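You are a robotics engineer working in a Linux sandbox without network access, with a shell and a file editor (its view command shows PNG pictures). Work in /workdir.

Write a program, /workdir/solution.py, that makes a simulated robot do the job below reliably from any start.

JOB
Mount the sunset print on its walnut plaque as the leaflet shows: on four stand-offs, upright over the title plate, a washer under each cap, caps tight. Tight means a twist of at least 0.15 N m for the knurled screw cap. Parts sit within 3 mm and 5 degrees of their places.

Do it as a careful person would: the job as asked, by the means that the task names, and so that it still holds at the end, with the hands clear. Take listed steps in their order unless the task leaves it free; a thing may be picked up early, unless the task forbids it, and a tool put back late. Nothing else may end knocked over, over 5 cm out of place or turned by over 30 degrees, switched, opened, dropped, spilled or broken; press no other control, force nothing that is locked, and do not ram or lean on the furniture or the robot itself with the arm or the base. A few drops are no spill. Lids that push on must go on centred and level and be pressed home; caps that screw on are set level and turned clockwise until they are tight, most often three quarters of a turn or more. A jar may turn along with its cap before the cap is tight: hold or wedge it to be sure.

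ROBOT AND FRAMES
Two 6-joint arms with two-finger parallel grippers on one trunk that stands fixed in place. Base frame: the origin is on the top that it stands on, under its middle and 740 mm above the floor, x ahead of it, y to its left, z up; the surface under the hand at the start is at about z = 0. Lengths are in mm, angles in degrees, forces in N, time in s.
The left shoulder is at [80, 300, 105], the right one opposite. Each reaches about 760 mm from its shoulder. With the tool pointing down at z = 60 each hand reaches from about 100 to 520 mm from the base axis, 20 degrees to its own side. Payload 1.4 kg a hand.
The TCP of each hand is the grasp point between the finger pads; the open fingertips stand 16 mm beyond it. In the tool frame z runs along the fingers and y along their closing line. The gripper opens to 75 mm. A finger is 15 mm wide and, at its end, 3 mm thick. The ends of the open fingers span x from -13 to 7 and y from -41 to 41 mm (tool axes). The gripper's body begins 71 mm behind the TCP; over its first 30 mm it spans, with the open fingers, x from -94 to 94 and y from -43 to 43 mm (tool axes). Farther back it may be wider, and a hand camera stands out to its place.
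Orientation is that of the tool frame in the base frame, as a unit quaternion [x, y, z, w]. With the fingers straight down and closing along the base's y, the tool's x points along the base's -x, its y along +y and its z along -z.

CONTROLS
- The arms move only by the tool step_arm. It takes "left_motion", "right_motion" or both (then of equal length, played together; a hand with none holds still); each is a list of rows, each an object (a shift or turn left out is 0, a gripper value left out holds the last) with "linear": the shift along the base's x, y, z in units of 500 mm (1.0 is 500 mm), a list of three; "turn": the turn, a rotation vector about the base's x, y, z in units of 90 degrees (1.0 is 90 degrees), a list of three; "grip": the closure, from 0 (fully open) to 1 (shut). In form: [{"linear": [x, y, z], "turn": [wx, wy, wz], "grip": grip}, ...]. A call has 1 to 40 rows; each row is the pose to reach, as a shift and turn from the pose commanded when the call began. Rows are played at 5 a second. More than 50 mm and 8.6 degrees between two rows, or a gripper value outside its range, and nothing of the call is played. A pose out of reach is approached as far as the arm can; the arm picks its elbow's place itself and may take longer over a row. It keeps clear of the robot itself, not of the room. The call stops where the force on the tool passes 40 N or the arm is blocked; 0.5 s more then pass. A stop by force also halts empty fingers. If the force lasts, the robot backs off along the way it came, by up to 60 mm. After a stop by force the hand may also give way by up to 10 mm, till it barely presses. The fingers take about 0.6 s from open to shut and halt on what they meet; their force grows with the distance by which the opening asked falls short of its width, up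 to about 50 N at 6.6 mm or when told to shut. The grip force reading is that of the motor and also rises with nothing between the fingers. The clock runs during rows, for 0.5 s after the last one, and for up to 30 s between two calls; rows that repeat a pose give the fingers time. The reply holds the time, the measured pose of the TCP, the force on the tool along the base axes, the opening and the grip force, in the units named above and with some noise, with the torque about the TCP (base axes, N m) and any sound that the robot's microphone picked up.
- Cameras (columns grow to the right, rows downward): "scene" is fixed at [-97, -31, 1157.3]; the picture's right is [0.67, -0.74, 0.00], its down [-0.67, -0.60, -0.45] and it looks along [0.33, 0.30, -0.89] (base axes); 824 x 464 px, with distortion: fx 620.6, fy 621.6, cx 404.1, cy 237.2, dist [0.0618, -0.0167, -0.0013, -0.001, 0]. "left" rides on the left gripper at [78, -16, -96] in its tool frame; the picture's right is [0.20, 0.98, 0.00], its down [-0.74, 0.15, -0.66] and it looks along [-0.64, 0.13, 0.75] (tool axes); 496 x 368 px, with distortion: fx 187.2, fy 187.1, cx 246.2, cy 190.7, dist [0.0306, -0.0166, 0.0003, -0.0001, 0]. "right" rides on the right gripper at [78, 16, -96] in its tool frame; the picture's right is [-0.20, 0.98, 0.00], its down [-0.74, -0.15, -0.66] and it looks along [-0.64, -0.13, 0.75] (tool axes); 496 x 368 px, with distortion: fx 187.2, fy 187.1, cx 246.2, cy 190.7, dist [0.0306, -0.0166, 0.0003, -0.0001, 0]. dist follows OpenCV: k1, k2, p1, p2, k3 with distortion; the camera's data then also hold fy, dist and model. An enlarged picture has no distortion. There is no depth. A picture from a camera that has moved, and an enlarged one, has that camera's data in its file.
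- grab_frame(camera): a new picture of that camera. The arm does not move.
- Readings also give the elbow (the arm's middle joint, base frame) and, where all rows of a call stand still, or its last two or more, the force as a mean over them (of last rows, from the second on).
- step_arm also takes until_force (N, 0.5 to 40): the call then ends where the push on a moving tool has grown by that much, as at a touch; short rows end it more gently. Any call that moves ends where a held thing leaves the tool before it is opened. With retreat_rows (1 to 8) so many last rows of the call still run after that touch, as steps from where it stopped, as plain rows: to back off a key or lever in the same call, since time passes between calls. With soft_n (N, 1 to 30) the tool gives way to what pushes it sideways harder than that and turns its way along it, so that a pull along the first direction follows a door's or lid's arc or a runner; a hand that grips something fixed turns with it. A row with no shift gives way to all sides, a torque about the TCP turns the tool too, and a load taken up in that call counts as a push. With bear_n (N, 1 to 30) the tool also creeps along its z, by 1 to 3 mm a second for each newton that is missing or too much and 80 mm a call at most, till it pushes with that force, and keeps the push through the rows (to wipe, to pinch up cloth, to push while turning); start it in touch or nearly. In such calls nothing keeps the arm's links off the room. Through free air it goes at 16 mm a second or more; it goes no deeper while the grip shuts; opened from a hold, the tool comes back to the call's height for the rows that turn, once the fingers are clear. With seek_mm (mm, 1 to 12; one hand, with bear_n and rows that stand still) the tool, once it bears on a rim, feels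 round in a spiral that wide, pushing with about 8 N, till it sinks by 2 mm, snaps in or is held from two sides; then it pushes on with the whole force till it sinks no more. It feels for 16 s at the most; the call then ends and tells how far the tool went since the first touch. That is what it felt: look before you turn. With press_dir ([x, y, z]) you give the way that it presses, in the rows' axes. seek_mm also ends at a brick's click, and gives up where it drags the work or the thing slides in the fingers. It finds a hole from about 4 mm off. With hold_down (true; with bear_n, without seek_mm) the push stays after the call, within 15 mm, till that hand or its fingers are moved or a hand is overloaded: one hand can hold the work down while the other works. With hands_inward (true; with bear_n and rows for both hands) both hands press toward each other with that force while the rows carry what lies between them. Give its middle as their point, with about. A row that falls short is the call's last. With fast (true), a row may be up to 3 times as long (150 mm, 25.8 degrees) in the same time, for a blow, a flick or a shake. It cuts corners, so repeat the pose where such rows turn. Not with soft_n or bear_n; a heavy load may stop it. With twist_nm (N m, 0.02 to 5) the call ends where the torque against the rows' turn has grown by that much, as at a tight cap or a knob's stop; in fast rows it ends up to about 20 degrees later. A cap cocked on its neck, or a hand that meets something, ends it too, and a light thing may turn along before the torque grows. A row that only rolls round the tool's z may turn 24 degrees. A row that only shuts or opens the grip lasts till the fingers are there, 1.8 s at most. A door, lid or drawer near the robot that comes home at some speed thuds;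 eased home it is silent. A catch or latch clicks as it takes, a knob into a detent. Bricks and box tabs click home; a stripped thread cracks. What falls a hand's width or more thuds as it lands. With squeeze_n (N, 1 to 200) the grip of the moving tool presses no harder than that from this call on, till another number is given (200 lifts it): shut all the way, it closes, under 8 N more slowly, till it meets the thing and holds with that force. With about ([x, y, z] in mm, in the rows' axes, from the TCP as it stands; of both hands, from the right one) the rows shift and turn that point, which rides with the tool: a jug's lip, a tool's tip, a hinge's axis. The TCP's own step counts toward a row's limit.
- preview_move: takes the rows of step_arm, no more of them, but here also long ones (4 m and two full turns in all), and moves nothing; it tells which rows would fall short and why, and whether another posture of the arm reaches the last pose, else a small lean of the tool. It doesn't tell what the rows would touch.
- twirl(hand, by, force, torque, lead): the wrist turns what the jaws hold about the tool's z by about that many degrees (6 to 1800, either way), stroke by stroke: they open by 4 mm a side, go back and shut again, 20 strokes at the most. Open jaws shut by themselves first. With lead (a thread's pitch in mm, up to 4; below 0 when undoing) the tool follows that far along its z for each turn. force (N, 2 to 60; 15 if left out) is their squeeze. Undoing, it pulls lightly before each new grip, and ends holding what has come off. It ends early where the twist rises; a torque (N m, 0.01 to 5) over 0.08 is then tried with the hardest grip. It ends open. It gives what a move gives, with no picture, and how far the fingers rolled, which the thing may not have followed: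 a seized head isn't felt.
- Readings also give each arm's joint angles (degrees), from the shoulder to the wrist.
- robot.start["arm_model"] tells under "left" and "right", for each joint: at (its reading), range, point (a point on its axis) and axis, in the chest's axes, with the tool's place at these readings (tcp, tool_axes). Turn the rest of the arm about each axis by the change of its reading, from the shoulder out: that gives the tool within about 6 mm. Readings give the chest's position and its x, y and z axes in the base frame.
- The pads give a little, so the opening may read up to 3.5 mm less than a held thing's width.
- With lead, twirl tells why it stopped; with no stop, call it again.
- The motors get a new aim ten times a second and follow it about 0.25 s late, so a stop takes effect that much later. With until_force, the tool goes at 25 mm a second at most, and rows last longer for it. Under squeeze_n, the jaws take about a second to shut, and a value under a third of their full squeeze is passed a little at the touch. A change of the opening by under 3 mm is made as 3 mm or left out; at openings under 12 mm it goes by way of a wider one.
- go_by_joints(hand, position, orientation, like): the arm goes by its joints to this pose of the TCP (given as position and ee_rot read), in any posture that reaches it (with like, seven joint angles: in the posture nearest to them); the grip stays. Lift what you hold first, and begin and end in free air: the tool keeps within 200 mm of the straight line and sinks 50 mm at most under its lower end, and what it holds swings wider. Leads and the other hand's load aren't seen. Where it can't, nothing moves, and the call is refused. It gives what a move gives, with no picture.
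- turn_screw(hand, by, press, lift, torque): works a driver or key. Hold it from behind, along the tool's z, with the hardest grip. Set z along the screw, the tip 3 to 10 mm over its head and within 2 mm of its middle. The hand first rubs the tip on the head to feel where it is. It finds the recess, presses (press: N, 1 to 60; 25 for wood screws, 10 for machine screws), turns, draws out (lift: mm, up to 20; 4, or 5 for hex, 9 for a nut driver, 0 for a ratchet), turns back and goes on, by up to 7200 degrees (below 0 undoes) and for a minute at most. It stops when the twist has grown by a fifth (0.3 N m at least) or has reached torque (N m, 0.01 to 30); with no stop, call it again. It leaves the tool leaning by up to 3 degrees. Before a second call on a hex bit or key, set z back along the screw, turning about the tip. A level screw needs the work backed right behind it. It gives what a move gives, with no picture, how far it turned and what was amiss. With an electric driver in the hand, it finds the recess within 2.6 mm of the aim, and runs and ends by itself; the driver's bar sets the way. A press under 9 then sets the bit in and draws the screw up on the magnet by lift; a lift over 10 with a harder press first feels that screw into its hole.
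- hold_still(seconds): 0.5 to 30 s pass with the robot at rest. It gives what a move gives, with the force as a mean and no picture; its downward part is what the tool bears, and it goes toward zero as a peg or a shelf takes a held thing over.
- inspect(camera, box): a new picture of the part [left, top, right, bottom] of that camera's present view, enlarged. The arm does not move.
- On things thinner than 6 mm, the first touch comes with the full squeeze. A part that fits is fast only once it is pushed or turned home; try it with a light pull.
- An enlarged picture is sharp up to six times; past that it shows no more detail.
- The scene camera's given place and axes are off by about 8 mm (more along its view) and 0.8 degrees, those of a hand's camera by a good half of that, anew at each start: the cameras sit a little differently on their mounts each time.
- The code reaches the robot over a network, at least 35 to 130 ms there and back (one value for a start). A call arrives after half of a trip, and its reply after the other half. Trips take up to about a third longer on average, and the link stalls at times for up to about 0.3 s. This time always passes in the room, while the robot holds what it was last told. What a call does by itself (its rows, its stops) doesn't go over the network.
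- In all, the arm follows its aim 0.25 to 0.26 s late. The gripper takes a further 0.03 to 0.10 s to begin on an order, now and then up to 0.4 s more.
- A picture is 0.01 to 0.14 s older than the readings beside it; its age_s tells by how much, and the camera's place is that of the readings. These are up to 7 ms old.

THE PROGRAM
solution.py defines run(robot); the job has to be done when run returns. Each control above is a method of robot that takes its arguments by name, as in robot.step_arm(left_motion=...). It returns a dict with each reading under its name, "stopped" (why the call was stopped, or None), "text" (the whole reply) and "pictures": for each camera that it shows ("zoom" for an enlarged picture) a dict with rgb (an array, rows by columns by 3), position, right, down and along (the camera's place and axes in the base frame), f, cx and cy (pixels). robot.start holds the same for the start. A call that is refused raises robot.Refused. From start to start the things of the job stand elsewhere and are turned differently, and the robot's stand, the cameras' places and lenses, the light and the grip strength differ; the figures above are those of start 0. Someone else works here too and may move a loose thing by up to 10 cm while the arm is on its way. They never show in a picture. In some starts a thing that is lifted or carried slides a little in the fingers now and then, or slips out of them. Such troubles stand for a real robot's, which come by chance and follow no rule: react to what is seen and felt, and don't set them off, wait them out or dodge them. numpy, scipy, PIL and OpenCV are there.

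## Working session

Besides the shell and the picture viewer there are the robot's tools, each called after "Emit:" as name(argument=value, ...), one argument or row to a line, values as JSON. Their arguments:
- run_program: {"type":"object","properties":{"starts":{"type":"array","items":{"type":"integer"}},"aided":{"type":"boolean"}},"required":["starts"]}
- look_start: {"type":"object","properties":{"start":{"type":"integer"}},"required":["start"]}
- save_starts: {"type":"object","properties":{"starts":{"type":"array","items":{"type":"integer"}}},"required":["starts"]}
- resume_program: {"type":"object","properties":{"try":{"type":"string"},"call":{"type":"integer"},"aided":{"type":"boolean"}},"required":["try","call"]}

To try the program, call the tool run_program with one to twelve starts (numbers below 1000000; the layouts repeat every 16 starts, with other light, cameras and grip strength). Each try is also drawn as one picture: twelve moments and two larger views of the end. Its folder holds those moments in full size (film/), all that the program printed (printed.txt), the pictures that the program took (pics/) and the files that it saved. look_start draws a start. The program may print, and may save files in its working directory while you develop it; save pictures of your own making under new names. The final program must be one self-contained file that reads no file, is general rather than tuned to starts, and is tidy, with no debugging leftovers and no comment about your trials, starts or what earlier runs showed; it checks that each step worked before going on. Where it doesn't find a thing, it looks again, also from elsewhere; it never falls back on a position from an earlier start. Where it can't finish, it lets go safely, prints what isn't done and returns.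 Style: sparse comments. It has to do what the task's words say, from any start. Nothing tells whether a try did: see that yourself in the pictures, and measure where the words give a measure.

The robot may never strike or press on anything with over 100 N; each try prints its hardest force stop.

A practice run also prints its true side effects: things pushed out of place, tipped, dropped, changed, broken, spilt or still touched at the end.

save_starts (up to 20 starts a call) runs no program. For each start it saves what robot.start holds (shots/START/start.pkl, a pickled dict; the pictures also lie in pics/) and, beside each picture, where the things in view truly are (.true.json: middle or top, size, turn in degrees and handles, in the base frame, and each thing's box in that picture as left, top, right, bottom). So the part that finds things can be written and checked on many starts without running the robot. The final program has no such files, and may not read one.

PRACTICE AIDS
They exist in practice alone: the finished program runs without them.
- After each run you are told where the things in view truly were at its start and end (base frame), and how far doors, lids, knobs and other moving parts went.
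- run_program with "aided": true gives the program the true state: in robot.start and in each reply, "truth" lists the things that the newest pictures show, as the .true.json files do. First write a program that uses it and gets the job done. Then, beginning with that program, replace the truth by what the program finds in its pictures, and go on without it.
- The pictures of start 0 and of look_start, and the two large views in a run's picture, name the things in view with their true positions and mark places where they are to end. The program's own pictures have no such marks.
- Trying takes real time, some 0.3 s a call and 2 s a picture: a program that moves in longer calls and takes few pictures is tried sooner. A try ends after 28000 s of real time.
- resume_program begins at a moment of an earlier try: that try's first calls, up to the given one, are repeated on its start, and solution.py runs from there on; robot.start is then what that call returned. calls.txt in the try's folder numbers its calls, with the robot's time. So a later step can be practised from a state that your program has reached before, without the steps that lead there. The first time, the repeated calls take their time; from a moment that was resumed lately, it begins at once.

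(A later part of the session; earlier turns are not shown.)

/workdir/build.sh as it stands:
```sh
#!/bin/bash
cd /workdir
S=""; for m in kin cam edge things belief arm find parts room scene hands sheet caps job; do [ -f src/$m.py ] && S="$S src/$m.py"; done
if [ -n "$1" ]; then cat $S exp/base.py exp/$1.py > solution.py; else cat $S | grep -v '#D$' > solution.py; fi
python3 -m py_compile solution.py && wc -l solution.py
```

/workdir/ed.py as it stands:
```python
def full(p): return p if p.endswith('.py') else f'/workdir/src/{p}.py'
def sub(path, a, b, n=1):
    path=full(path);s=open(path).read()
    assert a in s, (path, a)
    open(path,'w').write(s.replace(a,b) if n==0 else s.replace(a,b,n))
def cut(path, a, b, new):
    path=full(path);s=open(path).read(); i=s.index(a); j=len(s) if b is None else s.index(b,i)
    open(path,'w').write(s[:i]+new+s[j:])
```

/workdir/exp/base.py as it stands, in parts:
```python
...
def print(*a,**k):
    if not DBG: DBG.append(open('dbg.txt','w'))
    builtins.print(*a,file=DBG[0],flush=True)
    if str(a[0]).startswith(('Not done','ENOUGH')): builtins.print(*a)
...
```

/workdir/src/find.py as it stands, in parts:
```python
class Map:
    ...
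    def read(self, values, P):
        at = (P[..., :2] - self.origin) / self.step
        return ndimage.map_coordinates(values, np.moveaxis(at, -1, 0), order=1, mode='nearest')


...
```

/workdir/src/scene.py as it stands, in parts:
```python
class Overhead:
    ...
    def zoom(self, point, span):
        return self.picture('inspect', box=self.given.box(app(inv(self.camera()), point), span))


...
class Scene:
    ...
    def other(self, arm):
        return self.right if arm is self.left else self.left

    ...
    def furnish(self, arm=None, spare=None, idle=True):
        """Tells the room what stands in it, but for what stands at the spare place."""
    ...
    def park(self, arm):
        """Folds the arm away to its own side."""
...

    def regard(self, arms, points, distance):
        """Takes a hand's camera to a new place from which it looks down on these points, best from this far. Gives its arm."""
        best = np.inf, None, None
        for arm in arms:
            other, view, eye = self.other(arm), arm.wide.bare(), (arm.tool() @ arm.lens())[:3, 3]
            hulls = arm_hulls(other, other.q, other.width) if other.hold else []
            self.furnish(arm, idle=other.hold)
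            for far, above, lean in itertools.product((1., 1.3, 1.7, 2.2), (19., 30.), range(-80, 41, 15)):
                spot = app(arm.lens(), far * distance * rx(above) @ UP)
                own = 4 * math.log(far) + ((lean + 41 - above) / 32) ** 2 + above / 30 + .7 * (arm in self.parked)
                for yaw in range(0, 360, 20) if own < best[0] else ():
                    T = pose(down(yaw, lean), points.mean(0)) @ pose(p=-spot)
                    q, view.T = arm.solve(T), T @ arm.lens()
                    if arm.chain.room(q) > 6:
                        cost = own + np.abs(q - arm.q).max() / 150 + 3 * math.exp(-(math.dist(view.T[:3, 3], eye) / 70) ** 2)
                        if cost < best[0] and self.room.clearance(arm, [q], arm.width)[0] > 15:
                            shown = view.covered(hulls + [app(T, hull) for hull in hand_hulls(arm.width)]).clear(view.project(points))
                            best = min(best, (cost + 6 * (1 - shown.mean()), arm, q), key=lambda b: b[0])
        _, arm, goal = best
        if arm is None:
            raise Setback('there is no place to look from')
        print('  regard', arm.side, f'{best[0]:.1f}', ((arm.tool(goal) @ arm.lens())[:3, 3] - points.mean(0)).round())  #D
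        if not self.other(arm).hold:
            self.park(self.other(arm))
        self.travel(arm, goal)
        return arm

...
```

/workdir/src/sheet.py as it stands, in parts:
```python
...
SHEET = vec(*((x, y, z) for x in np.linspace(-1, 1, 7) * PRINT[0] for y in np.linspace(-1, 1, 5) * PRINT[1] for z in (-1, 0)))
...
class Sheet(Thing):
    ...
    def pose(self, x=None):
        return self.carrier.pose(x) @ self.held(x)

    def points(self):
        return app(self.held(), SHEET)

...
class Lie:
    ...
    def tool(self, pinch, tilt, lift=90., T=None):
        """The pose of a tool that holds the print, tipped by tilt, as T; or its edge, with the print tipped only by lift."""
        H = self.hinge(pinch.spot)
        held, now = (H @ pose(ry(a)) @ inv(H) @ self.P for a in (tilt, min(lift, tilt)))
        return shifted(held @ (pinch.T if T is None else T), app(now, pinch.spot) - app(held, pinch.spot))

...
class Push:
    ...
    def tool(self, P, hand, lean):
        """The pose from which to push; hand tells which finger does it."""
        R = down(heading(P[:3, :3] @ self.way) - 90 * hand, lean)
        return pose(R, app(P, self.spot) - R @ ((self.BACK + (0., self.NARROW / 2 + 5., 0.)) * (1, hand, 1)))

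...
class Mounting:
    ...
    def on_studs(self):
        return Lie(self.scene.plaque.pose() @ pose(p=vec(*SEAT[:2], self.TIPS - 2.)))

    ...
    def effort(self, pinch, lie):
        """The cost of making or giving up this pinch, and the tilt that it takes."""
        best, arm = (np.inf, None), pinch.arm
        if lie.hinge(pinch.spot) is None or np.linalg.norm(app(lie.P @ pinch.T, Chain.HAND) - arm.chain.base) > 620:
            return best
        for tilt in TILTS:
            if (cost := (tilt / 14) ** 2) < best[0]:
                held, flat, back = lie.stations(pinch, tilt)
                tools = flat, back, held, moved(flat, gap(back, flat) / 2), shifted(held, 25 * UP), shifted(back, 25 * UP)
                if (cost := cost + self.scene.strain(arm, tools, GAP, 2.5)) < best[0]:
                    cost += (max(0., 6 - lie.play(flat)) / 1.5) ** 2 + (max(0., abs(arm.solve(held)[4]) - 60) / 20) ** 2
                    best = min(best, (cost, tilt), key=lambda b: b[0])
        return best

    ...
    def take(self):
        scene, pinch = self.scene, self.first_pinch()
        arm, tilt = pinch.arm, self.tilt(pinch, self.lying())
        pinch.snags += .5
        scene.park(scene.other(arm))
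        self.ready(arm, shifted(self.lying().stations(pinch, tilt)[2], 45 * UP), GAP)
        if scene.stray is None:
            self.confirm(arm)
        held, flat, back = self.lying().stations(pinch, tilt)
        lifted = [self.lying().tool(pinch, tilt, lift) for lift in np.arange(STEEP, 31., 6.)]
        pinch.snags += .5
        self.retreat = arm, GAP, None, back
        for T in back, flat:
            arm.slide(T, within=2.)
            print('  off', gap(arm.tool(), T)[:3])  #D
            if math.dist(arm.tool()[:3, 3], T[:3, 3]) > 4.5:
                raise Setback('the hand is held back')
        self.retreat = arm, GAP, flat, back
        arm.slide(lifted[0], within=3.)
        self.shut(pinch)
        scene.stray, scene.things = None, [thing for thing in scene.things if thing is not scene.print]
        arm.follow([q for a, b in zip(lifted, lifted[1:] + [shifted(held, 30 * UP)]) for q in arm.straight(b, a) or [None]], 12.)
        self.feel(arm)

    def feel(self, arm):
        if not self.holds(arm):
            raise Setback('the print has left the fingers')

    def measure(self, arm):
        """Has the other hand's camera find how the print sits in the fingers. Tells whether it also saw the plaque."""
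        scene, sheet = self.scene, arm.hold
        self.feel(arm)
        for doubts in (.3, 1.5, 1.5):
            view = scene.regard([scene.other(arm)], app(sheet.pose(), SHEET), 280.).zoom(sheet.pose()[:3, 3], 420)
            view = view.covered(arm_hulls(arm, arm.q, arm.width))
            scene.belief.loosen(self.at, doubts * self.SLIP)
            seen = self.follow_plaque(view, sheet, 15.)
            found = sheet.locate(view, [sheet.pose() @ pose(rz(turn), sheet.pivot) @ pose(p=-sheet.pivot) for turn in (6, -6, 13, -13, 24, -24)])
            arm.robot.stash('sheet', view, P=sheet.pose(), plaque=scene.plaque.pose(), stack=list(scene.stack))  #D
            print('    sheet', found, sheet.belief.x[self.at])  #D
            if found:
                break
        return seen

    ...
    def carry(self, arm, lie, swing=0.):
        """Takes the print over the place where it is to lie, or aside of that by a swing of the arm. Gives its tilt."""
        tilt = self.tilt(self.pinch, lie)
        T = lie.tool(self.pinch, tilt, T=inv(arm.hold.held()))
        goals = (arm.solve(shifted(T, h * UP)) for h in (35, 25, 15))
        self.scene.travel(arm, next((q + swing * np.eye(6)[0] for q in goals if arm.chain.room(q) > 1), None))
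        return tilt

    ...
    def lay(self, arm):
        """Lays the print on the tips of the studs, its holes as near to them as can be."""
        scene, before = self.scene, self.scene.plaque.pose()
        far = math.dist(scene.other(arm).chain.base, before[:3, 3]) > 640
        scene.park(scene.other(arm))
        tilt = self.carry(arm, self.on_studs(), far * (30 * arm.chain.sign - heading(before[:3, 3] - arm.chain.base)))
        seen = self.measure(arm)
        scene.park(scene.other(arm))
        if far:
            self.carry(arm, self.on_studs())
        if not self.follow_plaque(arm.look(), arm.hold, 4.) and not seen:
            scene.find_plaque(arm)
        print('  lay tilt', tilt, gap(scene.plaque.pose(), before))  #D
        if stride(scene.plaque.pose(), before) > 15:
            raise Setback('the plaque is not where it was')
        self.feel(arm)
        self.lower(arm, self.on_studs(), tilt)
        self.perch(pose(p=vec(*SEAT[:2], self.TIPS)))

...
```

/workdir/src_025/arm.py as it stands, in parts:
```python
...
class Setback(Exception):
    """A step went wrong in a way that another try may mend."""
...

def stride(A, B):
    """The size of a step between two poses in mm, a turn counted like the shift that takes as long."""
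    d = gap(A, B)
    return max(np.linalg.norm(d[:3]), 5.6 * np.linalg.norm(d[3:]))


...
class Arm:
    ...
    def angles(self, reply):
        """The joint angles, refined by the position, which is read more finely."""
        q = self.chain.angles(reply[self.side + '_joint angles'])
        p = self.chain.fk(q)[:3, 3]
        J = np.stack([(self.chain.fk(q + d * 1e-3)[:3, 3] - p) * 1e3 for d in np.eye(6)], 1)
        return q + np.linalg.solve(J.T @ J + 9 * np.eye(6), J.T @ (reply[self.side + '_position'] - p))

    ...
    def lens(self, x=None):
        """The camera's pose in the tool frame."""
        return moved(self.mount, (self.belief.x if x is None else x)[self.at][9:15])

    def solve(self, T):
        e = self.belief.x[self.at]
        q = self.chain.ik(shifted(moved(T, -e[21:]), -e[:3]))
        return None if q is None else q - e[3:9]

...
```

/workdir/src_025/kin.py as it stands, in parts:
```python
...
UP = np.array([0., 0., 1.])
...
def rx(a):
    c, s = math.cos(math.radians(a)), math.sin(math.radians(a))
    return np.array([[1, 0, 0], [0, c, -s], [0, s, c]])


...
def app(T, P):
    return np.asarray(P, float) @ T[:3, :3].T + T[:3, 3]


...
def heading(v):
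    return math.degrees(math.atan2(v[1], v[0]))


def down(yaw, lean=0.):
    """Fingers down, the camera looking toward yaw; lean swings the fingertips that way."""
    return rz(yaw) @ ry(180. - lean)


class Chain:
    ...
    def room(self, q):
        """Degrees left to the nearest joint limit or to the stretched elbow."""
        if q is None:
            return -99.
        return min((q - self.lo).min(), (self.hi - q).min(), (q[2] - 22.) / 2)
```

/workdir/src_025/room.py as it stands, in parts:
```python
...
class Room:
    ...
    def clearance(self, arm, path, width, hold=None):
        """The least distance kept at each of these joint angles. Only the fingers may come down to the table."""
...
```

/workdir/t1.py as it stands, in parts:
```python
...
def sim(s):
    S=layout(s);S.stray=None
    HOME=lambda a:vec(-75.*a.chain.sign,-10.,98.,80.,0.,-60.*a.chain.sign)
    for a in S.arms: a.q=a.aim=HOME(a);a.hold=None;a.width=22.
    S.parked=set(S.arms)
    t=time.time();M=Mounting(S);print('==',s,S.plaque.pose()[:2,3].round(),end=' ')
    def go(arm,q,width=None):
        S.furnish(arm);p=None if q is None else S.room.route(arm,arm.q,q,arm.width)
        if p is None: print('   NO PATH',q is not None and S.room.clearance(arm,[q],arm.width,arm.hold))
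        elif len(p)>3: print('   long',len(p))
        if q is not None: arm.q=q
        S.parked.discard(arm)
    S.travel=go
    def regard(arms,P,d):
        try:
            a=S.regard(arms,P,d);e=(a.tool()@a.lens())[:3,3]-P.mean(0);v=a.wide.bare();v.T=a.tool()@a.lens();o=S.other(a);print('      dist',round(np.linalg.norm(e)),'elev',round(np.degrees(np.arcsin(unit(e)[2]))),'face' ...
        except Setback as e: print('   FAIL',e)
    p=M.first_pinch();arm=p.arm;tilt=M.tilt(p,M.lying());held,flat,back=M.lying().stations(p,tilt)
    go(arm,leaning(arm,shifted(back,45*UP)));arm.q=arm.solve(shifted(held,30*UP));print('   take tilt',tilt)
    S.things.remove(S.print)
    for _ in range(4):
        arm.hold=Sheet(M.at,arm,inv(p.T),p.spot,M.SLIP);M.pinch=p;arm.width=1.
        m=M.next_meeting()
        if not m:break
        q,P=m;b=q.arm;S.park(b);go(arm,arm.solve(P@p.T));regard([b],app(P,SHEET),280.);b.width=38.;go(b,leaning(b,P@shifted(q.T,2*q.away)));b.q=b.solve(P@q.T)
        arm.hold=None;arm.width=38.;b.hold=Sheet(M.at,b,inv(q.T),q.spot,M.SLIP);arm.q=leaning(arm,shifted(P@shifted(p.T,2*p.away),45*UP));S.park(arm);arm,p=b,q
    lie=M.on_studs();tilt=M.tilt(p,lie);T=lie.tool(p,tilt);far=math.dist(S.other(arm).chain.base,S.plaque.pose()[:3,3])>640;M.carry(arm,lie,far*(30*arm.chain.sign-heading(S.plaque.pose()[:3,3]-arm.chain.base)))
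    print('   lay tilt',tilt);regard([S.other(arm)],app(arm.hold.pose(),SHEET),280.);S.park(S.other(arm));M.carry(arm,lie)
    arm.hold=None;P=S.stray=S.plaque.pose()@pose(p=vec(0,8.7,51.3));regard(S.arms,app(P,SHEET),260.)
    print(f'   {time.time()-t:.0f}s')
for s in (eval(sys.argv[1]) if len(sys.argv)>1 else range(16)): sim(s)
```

```bash
cd /workdir && python3 - <<'E'
from ed import *
sub('scene','''    def regard(self, arms, points, distance):
        """Takes a hand's camera to a new place from which it looks down on these points, best from this far. Gives its arm."""
        best = np.inf, None, None''','''    def vantage(self, arms, points, distance):
        """A new place from which a hand's camera looks down on these points, best from this far: cost, arm and joint angles."""
        best = np.inf, None, None''')
sub('scene','''        _, arm, goal = best
        if arm is None:
            raise Setback('there is no place to look from')
        print('  regard', arm.side, f'{best[0]:.1f}', ''','''        return best

    def regard(self, arms, points, distance):
        """Takes a hand to such a place, and gives its arm."""
        _, arm, goal = self.vantage(arms, points, distance)
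        if arm is None:
            raise Setback('there is no place to look from')
        print('  regard', arm.side, f'{_:.1f}', ''')
sub('sheet','''        far = math.dist(scene.other(arm).chain.base, before[:3, 3]) > 640
        scene.park(scene.other(arm))
        tilt = self.carry(arm, self.on_studs(), far * (30 * arm.chain.sign - heading(before[:3, 3] - arm.chain.base)))
        seen = self.measure(arm)
        scene.park(scene.other(arm))
        if far:
            self.carry(arm, self.on_studs())
''','''        scene.park(scene.other(arm))
        tilt = self.carry(arm, self.on_studs())
        hidden = scene.vantage([scene.other(arm)], app(arm.hold.pose(), SHEET), 280.)[0] > 7.5
        if hidden:
            self.carry(arm, self.on_studs(), 30 * arm.chain.sign - heading(before[:3, 3] - arm.chain.base))
        seen = self.measure(arm)
        scene.park(scene.other(arm))
        if hidden:
            self.carry(arm, self.on_studs())
''')
s=open('t1.py').read()
s=s.replace("far=math.dist(S.other(arm).chain.base,S.plaque.pose()[:3,3])>640;M.carry(arm,lie,far*(30*arm.chain.sign-heading(S.plaque.pose()[:3,3]-arm.chain.base)))","M.carry(arm,lie);c=S.vantage([S.other(arm)],app(arm.hold.pose(),SHEET),280.)[0];print('   vantage',c,math.dist(S.other(arm).chain.base,S.plaque.pose()[:3,3]));M.carry(arm,lie,(c>7.5)*(30*arm.chain.sign-heading(S.plaque.pose()[:3,3]-arm.chain.base)))")
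open('t1.py','w').write(s)
E
(python3 t1.py 'range(8)' > /tmp/a.txt 2>&1 &  python3 t1.py 'range(8,16)' > /tmp/b.txt 2>&1; wait); cat /tmp/a.txt /tmp/b.txt | grep -E "^==|vantage|FAIL|NO PATH|lay tilt|Error" -A0 --no-group-separator; cat /tmp/a.txt /tmp/b.txt | grep -A2 "lay tilt" | grep -v "lay tilt"
```

```text
== 0 [301. 422.] print plan ('l', 1, 28, 0, 1) 3.1
   vantage 8.998019005106297 768.0903805612102
   lay tilt 10.0
== 1 [270. 391.] print plan ('l', 1, 0, 0, 1) 5.5
   vantage 4.7051390561220625 252.3394956846268
   lay tilt 14.0
== 2 [316.  91.] print plan ('r', 2, 0, -30, 1) 6.4
   vantage 4.600302648969179 346.7200907580705
   lay tilt 18.0
== 3 [187. 569.] print plan ('l', 2, 0, 0, 1) 9.7
   vantage inf 884.3077711160968
   lay tilt 18.0
== 4 [221.  16.] print plan ('r', 2, 0, 0, 1) 5.7
   vantage 4.845485521696924 343.29832672025617
   lay tilt 18.0
== 5 [316. 431.] print plan ('l', 1, -28, -15, -1) 7.0
   vantage 15.791998729266712 781.9881229145475
   lay tilt 18.0
== 6 [309. 538.] print plan ('l', 1, 0, 30, 1) 2.5
   vantage inf 880.2500410950596
   lay tilt 10.0
== 7 [286. 215.] print plan ('l', 2, -20, -30, -1) 6.0
   vantage 5.558649672242587 263.38253943548744
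   lay tilt 3.0
== 8 [281. 424.] print plan ('l', 1, -28, 15, 1) 6.4
   vantage 4.126467417537463 274.7065351368135
   lay tilt 10.0
== 9 [270. 399.] print plan ('l', 2, 0, 15, -1) 6.7
   vantage inf 254.81708679183473
   NO PATH [-130.43]
   lay tilt 14.0
== 10 [315. 381.] print plan ('l', 1, 0, 0, 1) 3.5
   vantage 4.250594685217818 287.54196737615104
   lay tilt 10.0
== 11 [286. 410.] print plan ('l', 2, -40, 30, -1) 8.0
   vantage 4.907590714202485 272.715895084956
   lay tilt 6.0
== 12 [280. 421.] print plan ('l', 1, 0, 15, 1) 7.1
   vantage 3.9690005515364204 271.6344575645224
   lay tilt 6.0
== 13 [322. 105.] print plan ('l', 1, 0, -15, 1) 5.9
   vantage 3.501002841493363 342.90019176179027
   lay tilt 14.0
== 14 [305. 537.] print plan ('l', 2, 0, -15, 1) 7.2
   vantage inf 878.582089459191
   lay tilt 14.0
== 15 [292. 112.] print plan ('r', 2, -20, -15, 1) 8.1
   vantage 3.8334059226523274 316.2870066060879
   lay tilt 14.0
  regard right 3.5 [  85. -104.  246.]
      dist 279 elev 61 face 71 vis 0.94 [33. 35. 58. 79. 51. 94.]
--
  regard left 4.7 [-201.  -86.  175.]
      dist 279 elev 39 face 37 vis 0.97 [ 40. -45. 105.  81. -12.  16.]
--
  regard left 4.6 [-78. 176. 203.]
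      dist 280 elev 46 face 62 vis 0.91 [ 34. -33. 138.  78. -66. -82.]
--
  regard right 5.6 [  71. -240.  264.]
      dist 363 elev 47 face 52 vis 0.94 [ 14.  13.  94.  63.  65. 102.]
--
  regard left 4.8 [-129.  121.  217.]
      dist 281 elev 51 face 57 vis 0.94 [-123.  -41.  135.   79.   49.  101.]
--
  regard right 5.5 [  71. -241.  263.]
      dist 363 elev 46 face 37 vis 0.97 [ 16.   9.  98.  58.  65. 106.]
--
  regard right 3.6 [  30. -111.  255.]
      dist 279 elev 66 face 75 vis 0.97 [ 26.  14.  77.  73.  34. 111.]
--
  regard left 5.6 [-208.   66.  176.]
      dist 279 elev 39 face 40 vis 0.89 [-20. -46. 110.  75.  -1.  -1.]
--
  regard left 4.1 [-184.  -90.  191.]
      dist 279 elev 43 face 38 vis 0.94 [ 38. -31. 101.  82.  -7.  18.]
--
  regard left 6.7 [-317.  -76.  346.]
      dist 476 elev 47 face 37 vis 0.96 [-61.  29.  50.  78.  66. 112.]
--
  regard left 4.3 [-185.  -90.  190.]
      dist 280 elev 43 face 38 vis 0.94 [ 13. -27.  99.  81.   2.  -3.]
--
  regard left 4.9 [-201.  -85.  176.]
      dist 279 elev 39 face 36 vis 0.93 [ 55. -43. 106.  79. -21.  31.]
--
  regard left 4.0 [-184.  -90.  191.]
      dist 279 elev 43 face 40 vis 0.97 [ 39. -29. 100.  81.  -8.  15.]
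--
  regard left 3.5 [-134.   20.  245.]
      dist 280 elev 61 face 60 vis 0.94 [-84. -21. 120.  79.  51.  99.]
--
  regard right 5.0 [  41. -173.  216.]
      dist 279 elev 51 face 64 vis 0.89 [ 20.  22.  82.  68.  50. 105.]
--
  regard left 3.8 [-47. 123. 247.]
      dist 279 elev 62 face 76 vis 0.89 [ 23. -38. 126.  80. -52. -97.]
```

```bash
cd /workdir && cat > t6.py <<'E'
src=open('t1.py').read()
src=src[:src.index("for s in (eval")].replace("M.carry(arm,lie);c=","M.carry(arm,lie);return S,M,arm\n    c=")
exec(src)
S,M,holder=sim(9)
arm=S.other(holder);points=app(holder.hold.pose(),SHEET);print(points.mean(0),holder.q,holder.tool()[:3,3])
S.furnish(arm,idle=True)
for far in (.7,.85,1.,1.3,1.7,2.2):
  for above in (8,19,30):
    res=[]
    for lean in range(-80,41,15):
        spot=app(arm.lens(),far*280*rx(above)@UP)
        for yaw in range(0,360,20):
            T=pose(down(yaw,lean),points.mean(0))@pose(p=-spot);q=arm.solve(T)
            if arm.chain.room(q)>6: res.append((round(float(S.room.clearance(arm,[q],arm.width)[0])),lean,yaw))
    print(far,above,sorted(res)[::-1][:5])
E
python3 t6.py; sed -n 1,170p src/room.py
```

```text
== 9 [270. 399.] print plan ('l', 2, 0, 15, -1) 6.7
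   take tilt 18.0
  onward inf 3.6 3.6 (('r', 0, -20, -30, 1), array([400.,   0., 210.]), 98)
  regard right 5.1 [ -12. -193.  202.]
      dist 279 elev 46 face 46 vis 0.86 [ -1.  -3.  98.  65.  63. 108.]
  onward 1.5 4.4 1.5 None
[260.   399.59 103.64] [ 61.94  45.52  82.03 -27.47  16.17  77.12] [303.67 313.85 127.68]
0.7 8 [(29, -35, 160), (26, -20, 140), (25, -20, 160), (24, -50, 160), (22, -50, 180)]
0.7 19 [(34, 25, 340), (34, 10, 0), (33, 10, 20), (32, 10, 60), (31, 10, 40)]
0.7 30 [(55, 40, 340), (54, 25, 340), (53, 25, 60), (53, 25, 0), (52, 25, 40)]
0.85 8 [(33, 25, 0), (15, 25, 20), (10, 25, 40), (8, 25, 60), (-7, 40, 40)]
0.85 19 [(50, 25, 40), (41, 25, 20), (29, 40, 40), (16, 40, 20)]
0.85 30 [(74, 25, 40), (67, 40, 40), (62, 25, 20), (46, 40, 20), (-13, -80, 180)]
1.0 8 []
1.0 19 []
1.0 30 []
1.3 8 []
1.3 19 []
1.3 30 []
1.7 8 []
1.7 19 []
1.7 30 []
2.2 8 []
2.2 19 []
2.2 30 []


FIST = vec((-5., 0., -5., 35.), (-40., 0., -70., 72.), (-44., 0., -150., 45.), (70., 0., -108., 40.))


@functools.cache
def hand_points(sign, width):
    """Balls (x, y, z, radius) that stand for the camera, the wrist and the hand, in the tool frame."""
    side = 16. * sign
    out = [(76, side, -114, 18), (80, side, -100, 16), (-44, 0, -125, 35), (-44, 0, -166, 36)]
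    out += [(x, side * (x + 20) / 100, -122, 9) for x in (5, 25, 45)]
    out += [(x, y, z, 14) for x in (-79, -56, -33, -10) for y in (-31, 0, 31) for z in (-80, -92)]
    for z, far, thick in ((16, -5, 2.5), (8, -14.5, 3), (0, -20, 4.2), (-15, -30, 6.5), (-30, -40, 12), (-45, -50, 18),
                          (-62, -62, 26)):
        out += [(x, s * (width / 2 + y), z, 0) for x in np.linspace(far, 7 - .06 * z, 3 if z > -20 else 5)
                for y in (0, thick) for s in (-1, 1)]
    return vec(*out)


@functools.cache
def hand_faces(width):
    return [ConvexHull(hull).equations for hull in hand_hulls(width)]


def arm_points(arm, path, width, hold=None):
    """For each of these joint angles: balls on the hand and forearm, how far the hand is from its own arm, the tool's pose."""
    hand, errors = hand_points(arm.chain.sign, round(width)), arm.belief.x[arm.at]
    if hold:
        hand = np.r_[hand, np.pad(hold.points(), ((0, 0), (0, 1)))]
    F = np.array([arm.chain.frames(q + errors[3:9]) for q in path])
    F[..., :3, 3] += errors[:3]
    P = hand[:, :3] @ F[:, 6, :3, :3].transpose(0, 2, 1) + F[:, 6, None, :3, 3]
    base, shoulder, elbow, wrist = np.moveaxis(F[:, :4, None, :3, 3], 1, 0)

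    def off(P, a, b):
        s = np.clip(((P - a) * (b - a)).sum(-1) / ((b - a) ** 2).sum(-1), 0, 1)
        return np.linalg.norm(P - a - s[..., None] * (b - a), axis=-1)

    own = np.minimum(off(P, shoulder, elbow) - 47, off(P, base - 105 * UP, base - 30 * UP) - 45) - hand[:, 3]
    own = np.minimum(own.min(1), off(P[:, :2], wrist, elbow + 60 * F[:, 2, None, :3, 2]).min(1) - 52)
    P = np.concatenate([P, wrist + (elbow - wrist) * np.linspace(0, .75, 4)[:, None]], 1)
    return np.dstack([P, np.broadcast_to(np.r_[hand[:, 3], 44, 38, 38, 38], P.shape[:2])]), own, F[:, 6]


def arm_balls(arm, q, hold=None):
    """A few balls round the forearm, the hand and what it holds."""
    balls = np.r_[FIST, np.pad(hold.points(), ((0, 0), (0, 1)), constant_values=10.)] if hold else FIST
    return np.r_[arm_points(arm, [q], arm.width)[0][0, -4:], np.c_[app(arm.tool(q), balls[:, :3]), balls[:, 3]]]


def arm_hulls(arm, q, width):
    """Convex sets of points round the links, the hand and the camera."""
    errors, tool = arm.belief.x[arm.at], arm.tool(q)
    joints = [F[:3, 3] + errors[:3] for F in arm.chain.frames(q + errors[3:9])]
    wrist, lens = app(tool, (-44., 0., -120.)), (tool @ arm.lens())[:3, 3]
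    links = [(joints[0] - 80 * UP, joints[1], 48), (*joints[1:3], 48), (*joints[2:4], 46), (joints[3], joints[4], 42),
             (joints[4], wrist, 36), (wrist, lens, 12), (lens, lens, 24)]
    ball = unit(vec(*(d for d in itertools.product((-1, 0, 1), repeat=3) if any(d))))
    return [app(tool, hull) for hull in hand_hulls(width)] + [np.r_[a + r * ball, b + r * ball] for a, b, r in links]


class Room:
    """What the arms must keep clear of."""
    TRUNK, CLUTTER = (0., 0., 48., 900.), 32.

    def __init__(self):
        self.grid, self.explained = Map(8), False
        self.blocks, self.posts, self.balls = [], [], []

    def chart(self, views):
        """Where the top is bare, where things stand on it, and where it ends at the wall and the leaflets."""
        grid, bare = self.grid, 0
        for view in views:
            view.source.place(view)
            c, weight = grid.seen(view, 0.)
            bare = bare + np.array([weight * is_table(c), weight])
        x, y = grid.xy[..., 0], grid.xy[..., 1]
        bare = ndimage.binary_opening((bare[0] > .3 * bare[1]) & (bare[1] > .002), np.ones((2, 2)))
        self.wall = y[0][bare[(x[:, 0] > 80) & (x[:, 0] < 640)].sum(0) > 6].max()
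        for T, size, _ in self.blocks:
            self.explained |= within(app(inv(T), np.dstack([grid.xy, 0 * x])), size, 30)
        for px, py, r, top in self.posts:
            self.explained |= np.hypot(x - px, y - py) < r + 18 + top / 3 * (top < 100)
        bare |= self.explained
        tall = ndimage.binary_opening(~bare, np.ones((9, 9)), border_value=1) & (x > 400) & (y < self.wall - 30)
        self.fronts = ndimage.minimum_filter1d(np.where(tall, x, 720.).min(0), 5)
        self.open = ndimage.distance_transform_edt(bare | ~ndimage.binary_opening(~bare, np.ones((2, 2)))) * grid.step - 8

    def front(self, y):
        return np.interp(y, self.grid.xy[0, :, 1], self.fronts)

    def distance(self, P):
        """How far each ball is from the nearest thing; tall things count as 12 mm nearer."""
        x, y, z, r = np.moveaxis(P, -1, 0)
        d = np.minimum(self.wall - y, (self.front(y) + z / 2 - x) * .89) - 12
        d = np.minimum(d, np.maximum(self.grid.read(self.open, P), z - self.CLUTTER))
        for T, size, low in self.blocks:
            out = np.abs(app(inv(T), P[..., :3])[..., :2]) - size[:2]
            out = np.concatenate([out, np.maximum(z - size[2], low - z)[..., None]], -1)
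            d = np.minimum(d, np.linalg.norm(np.maximum(out, 0), axis=-1) + np.minimum(out.max(-1), 0))
        for px, py, radius, top in [self.TRUNK, *self.posts]:
            side, over = np.hypot(x - px, y - py) - radius - 12 * (top > 100), z - top
            d = np.minimum(d, np.hypot(np.maximum(side, 0), np.maximum(over, 0)) + np.minimum(np.maximum(side, over), 0))
        for *centre, radius in self.balls:
            d = np.minimum(d, np.linalg.norm(P[..., :3] - centre, axis=-1) - radius - 12)
        return d - r

    def clearance(self, arm, path, width, hold=None):
        """The least distance kept at each of these joint angles. Only the fingers may come down to the table."""
        P, own, tools = arm_points(arm, path, width, hold)
        d = np.minimum(self.distance(P), np.where(P[..., 3] > 0, P[..., 2] - P[..., 3], 8 * P[..., 2] + 8))
        d = np.minimum(d.min(1), own)
        pins = vec(*((x, y, top - low) for x, y, r, top in self.posts if r < 5 for low in (2, 9, 16)))
        if len(pins):
            pins = (pins - tools[:, None, :3, 3]) @ tools[:, :3, :3]
            for faces in hand_faces(round(width)) + ([ConvexHull(hold.points()).equations] if hold else []):
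                d = np.minimum(d, (pins @ faces[:, :3].T + faces[:, 3]).max(2).min(1) - 3)
        return d

    def passes(self, arm, path, width, margin):
        """Whether a path in the joints keeps the margin, or near its ends what they keep."""
        dense = np.concatenate([np.linspace(a, b, int(np.abs(a - b).max() / 2) + 2) for a, b in zip(path, path[1:])])
        d = self.clearance(arm, dense, width, arm.hold)
        tips = np.array([arm.chain.fk(q)[:3, 3] for q in dense])
        need = [min(d[i], margin) - 1 + .15 * np.linalg.norm(tips - tips[i], axis=1) for i in (0, -1)]
        return d[-1] > 0 and (d >= np.minimum(np.minimum(*need), margin)).all()

    def route(self, arm, start, goal, width, margin=12.):
        """A clear path in the joints, or None."""
        def raised(q, by):
            return [q for q in [leaning(arm, shifted(arm.tool(q), by * UP))] if q is not None]

        def tucked(q):
            return [vec(q[0], 8., 84., 78., .5 * q[4], q[5])]

        choices = [([], []), (raised(start, 45), []), ([], raised(goal, 45)), (raised(start, 45), raised(goal, 45)),
                   (raised(start, 90), raised(goal, 90))]
        choices += [(a + tucked(start), tucked(goal) + b) for a, b in choices[3:]]
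        for a, b in choices:
            if self.passes(arm, [start, *a, *b, goal], width, margin):
                return [*a, *b, goal]
        path = self.explore(arm, start, goal, width, margin)
        for i in range(len(path) - 2, 0, -1):
            if self.passes(arm, [path[i - 1], path[i + 1]], width, margin):
                del path[i]
        return path[1:] or None

    def explore(self, arm, start, goal, width, margin):
        """Grows random paths from both ends till two of them meet."""
        rng, trees = np.random.default_rng(0), ([[start]], [[goal]])
        for n in range(1200 if self.clearance(arm, [goal], width, arm.hold)[0] > 0 else 0):
            via = start + (goal - start) * rng.random(6) + rng.normal(0, 1, 6) * (20, 18, 25, 25, 30, 30) - (0, 10, 15, 0, 0, 0)
            own, other = (min(trees[(n + k) % 2], key=lambda path: np.linalg.norm(path[-1] - via)) for k in (0, 1))
            via = own[-1] + (via - own[-1]) * min(1., 45 / np.linalg.norm(via - own[-1]))
            if arm.chain.room(via) > 2 and self.clearance(arm, [via], width, arm.hold)[0] > margin + 3:
                if self.passes(arm, [own[-1], via], width, margin):
                    trees[n % 2].append(own + [via])
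                    if self.passes(arm, [via, other[-1]], width, margin):
                        return (own + [via] + other[::-1])[::-1 if n % 2 else 1]
        return []


def leaning(arm, T, room=2.5):
    """Joint angles for this pose, the fingers swung outward as far as that takes."""
    across = np.cross(unit((T[:3, 3] - arm.chain.base) * [1, 1, 0]), UP)
    for lean in range(0, 49, 4):
        q = arm.solve(pose(rotv(lean * across) @ T[:3, :3], T[:3, 3]))
        if arm.chain.room(q) > room:
            return q
    return None
```

```bash
cd /workdir && python3 - <<'E'
from ed import *
sub('scene','itertools.product((1., 1.3, 1.7, 2.2), (19., 30.)','itertools.product((1., .8, 1.3, 1.7, 2.2), (19., 30.)')
sub('scene','own = 4 * math.log(far) +','own = 4 * max(math.log(far), 8 * (1 - far) ** 2 * (far < 1)) +' if 0 else 'own = 4 * abs(math.log(far)) +')
sub('sheet','''        if hidden:
            self.carry(arm, self.on_studs(), 30 * arm.chain.sign - heading(before[:3, 3] - arm.chain.base))
        seen = self.measure(arm)
''','''        if hidden and math.dist(arm.chain.base, before[:3, 3]) < 450:
            self.carry(arm, self.on_studs(), 30 * arm.chain.sign - heading(before[:3, 3] - arm.chain.base))
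        seen = self.measure(arm)
''')
sub('sheet','''        scene, sheet = self.scene, arm.hold
        self.feel(arm)
        for doubts in (.3, 1.5, 1.5):
            view = scene.regard([scene.other(arm)], app(sheet.pose(), SHEET), 280.).zoom(sheet.pose()[:3, 3], 420)
''','''        scene, sheet, seen = self.scene, arm.hold, False
        self.feel(arm)
        for doubts in (.3, 1.5, 1.5):
            try:
                view = scene.regard([scene.other(arm)], app(sheet.pose(), SHEET), 280.).zoom(sheet.pose()[:3, 3], 420)
            except Blind:
                break
''')
sub('scene',"raise Setback('there is no place to look from')","raise Blind('there is no place to look from')")
sub('arm','''def stride(A, B):''','''class Blind(Setback):
    """No hand's camera can be taken to where it would see a thing."""


def stride(A, B):''')
E
python3 t1.py '[9,8,0]' 2>&1 | tail -32
```

```text
  onward 1.5 4.4 1.5 None
   vantage 5.188958871527344 254.81708679183473
   lay tilt 14.0
  regard left 5.2 [-132.   -9.  181.]
      dist 223 elev 54 face 55 vis 0.83 [ 33. -22.  98.  81. -10.  31.]
  regard left 3.1 [-60. -16. 198.]
      dist 207 elev 73 face None vis 0.97 [18.  2. 99. 81.  5. 17.]
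   8s
== 8 [281. 424.] print plan ('l', 1, -28, 15, 1) 6.4
   take tilt 24.0
  onward inf 2.4 2.4 (('r', 2, 0, 15, 1), array([400.,   0., 210.]), -135)
   long 4
  regard right 5.1 [ -12. -193.  203.]
      dist 279 elev 47 face 46 vis 0.86 [ -1.   1.  94.  66.  64. 111.]
  onward 0.8 3.9 0.8 None
   vantage 3.5243609355527514 274.7065351368135
   lay tilt 10.0
  regard left 3.5 [-40. -35. 218.]
      dist 223 elev 76 face 68 vis 0.91 [-18. -35. 126.  77.  34. 106.]
  regard left 2.5 [-18.  12. 259.]
      dist 259 elev 85 face None vis 0.89 [ -1. -18. 110.  81.  20. 101.]
   8s
== 0 [301. 422.] print plan ('l', 1, 28, 0, 1) 3.1
   take tilt 14.0
  onward 1.8 3.4 1.8 None
   vantage 8.998019005106297 768.0903805612102
   lay tilt 10.0
  regard right 3.5 [  85. -104.  246.]
      dist 279 elev 61 face 71 vis 0.94 [33. 35. 58. 79. 51. 94.]
  regard left 1.4 [ 15.  16. 259.]
      dist 260 elev 85 face None vis 0.97 [  50.  -14.  105.   82.  -18. -110.]
   6s
```

```bash
cd /workdir && python3 - <<'E'
from ed import *
sub('sheet','''        hidden = scene.vantage([scene.other(arm)], app(arm.hold.pose(), SHEET), 280.)[0] > 7.5
        if hidden and math.dist(arm.chain.base, before[:3, 3]) < 450:
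''','''        near = math.dist(arm.chain.base, before[:3, 3]) < 450
        hidden = near and scene.vantage([scene.other(arm)], app(arm.hold.pose(), SHEET), 280.)[0] > 7.5
        if hidden:
''')
E
./build.sh full && python3 lint.py; rm -rf src_026; cp -r src src_026
```

```text
2748 solution.py
globals? {}
attrs? {'go_by_joints': 'settle', 'equations': 'hand_faces', '__traceback__': 'carry_out'}
unused ['glob', 'io', 'persistent_id', 'persistent_load', 'restore', 'show', 'sys']
```

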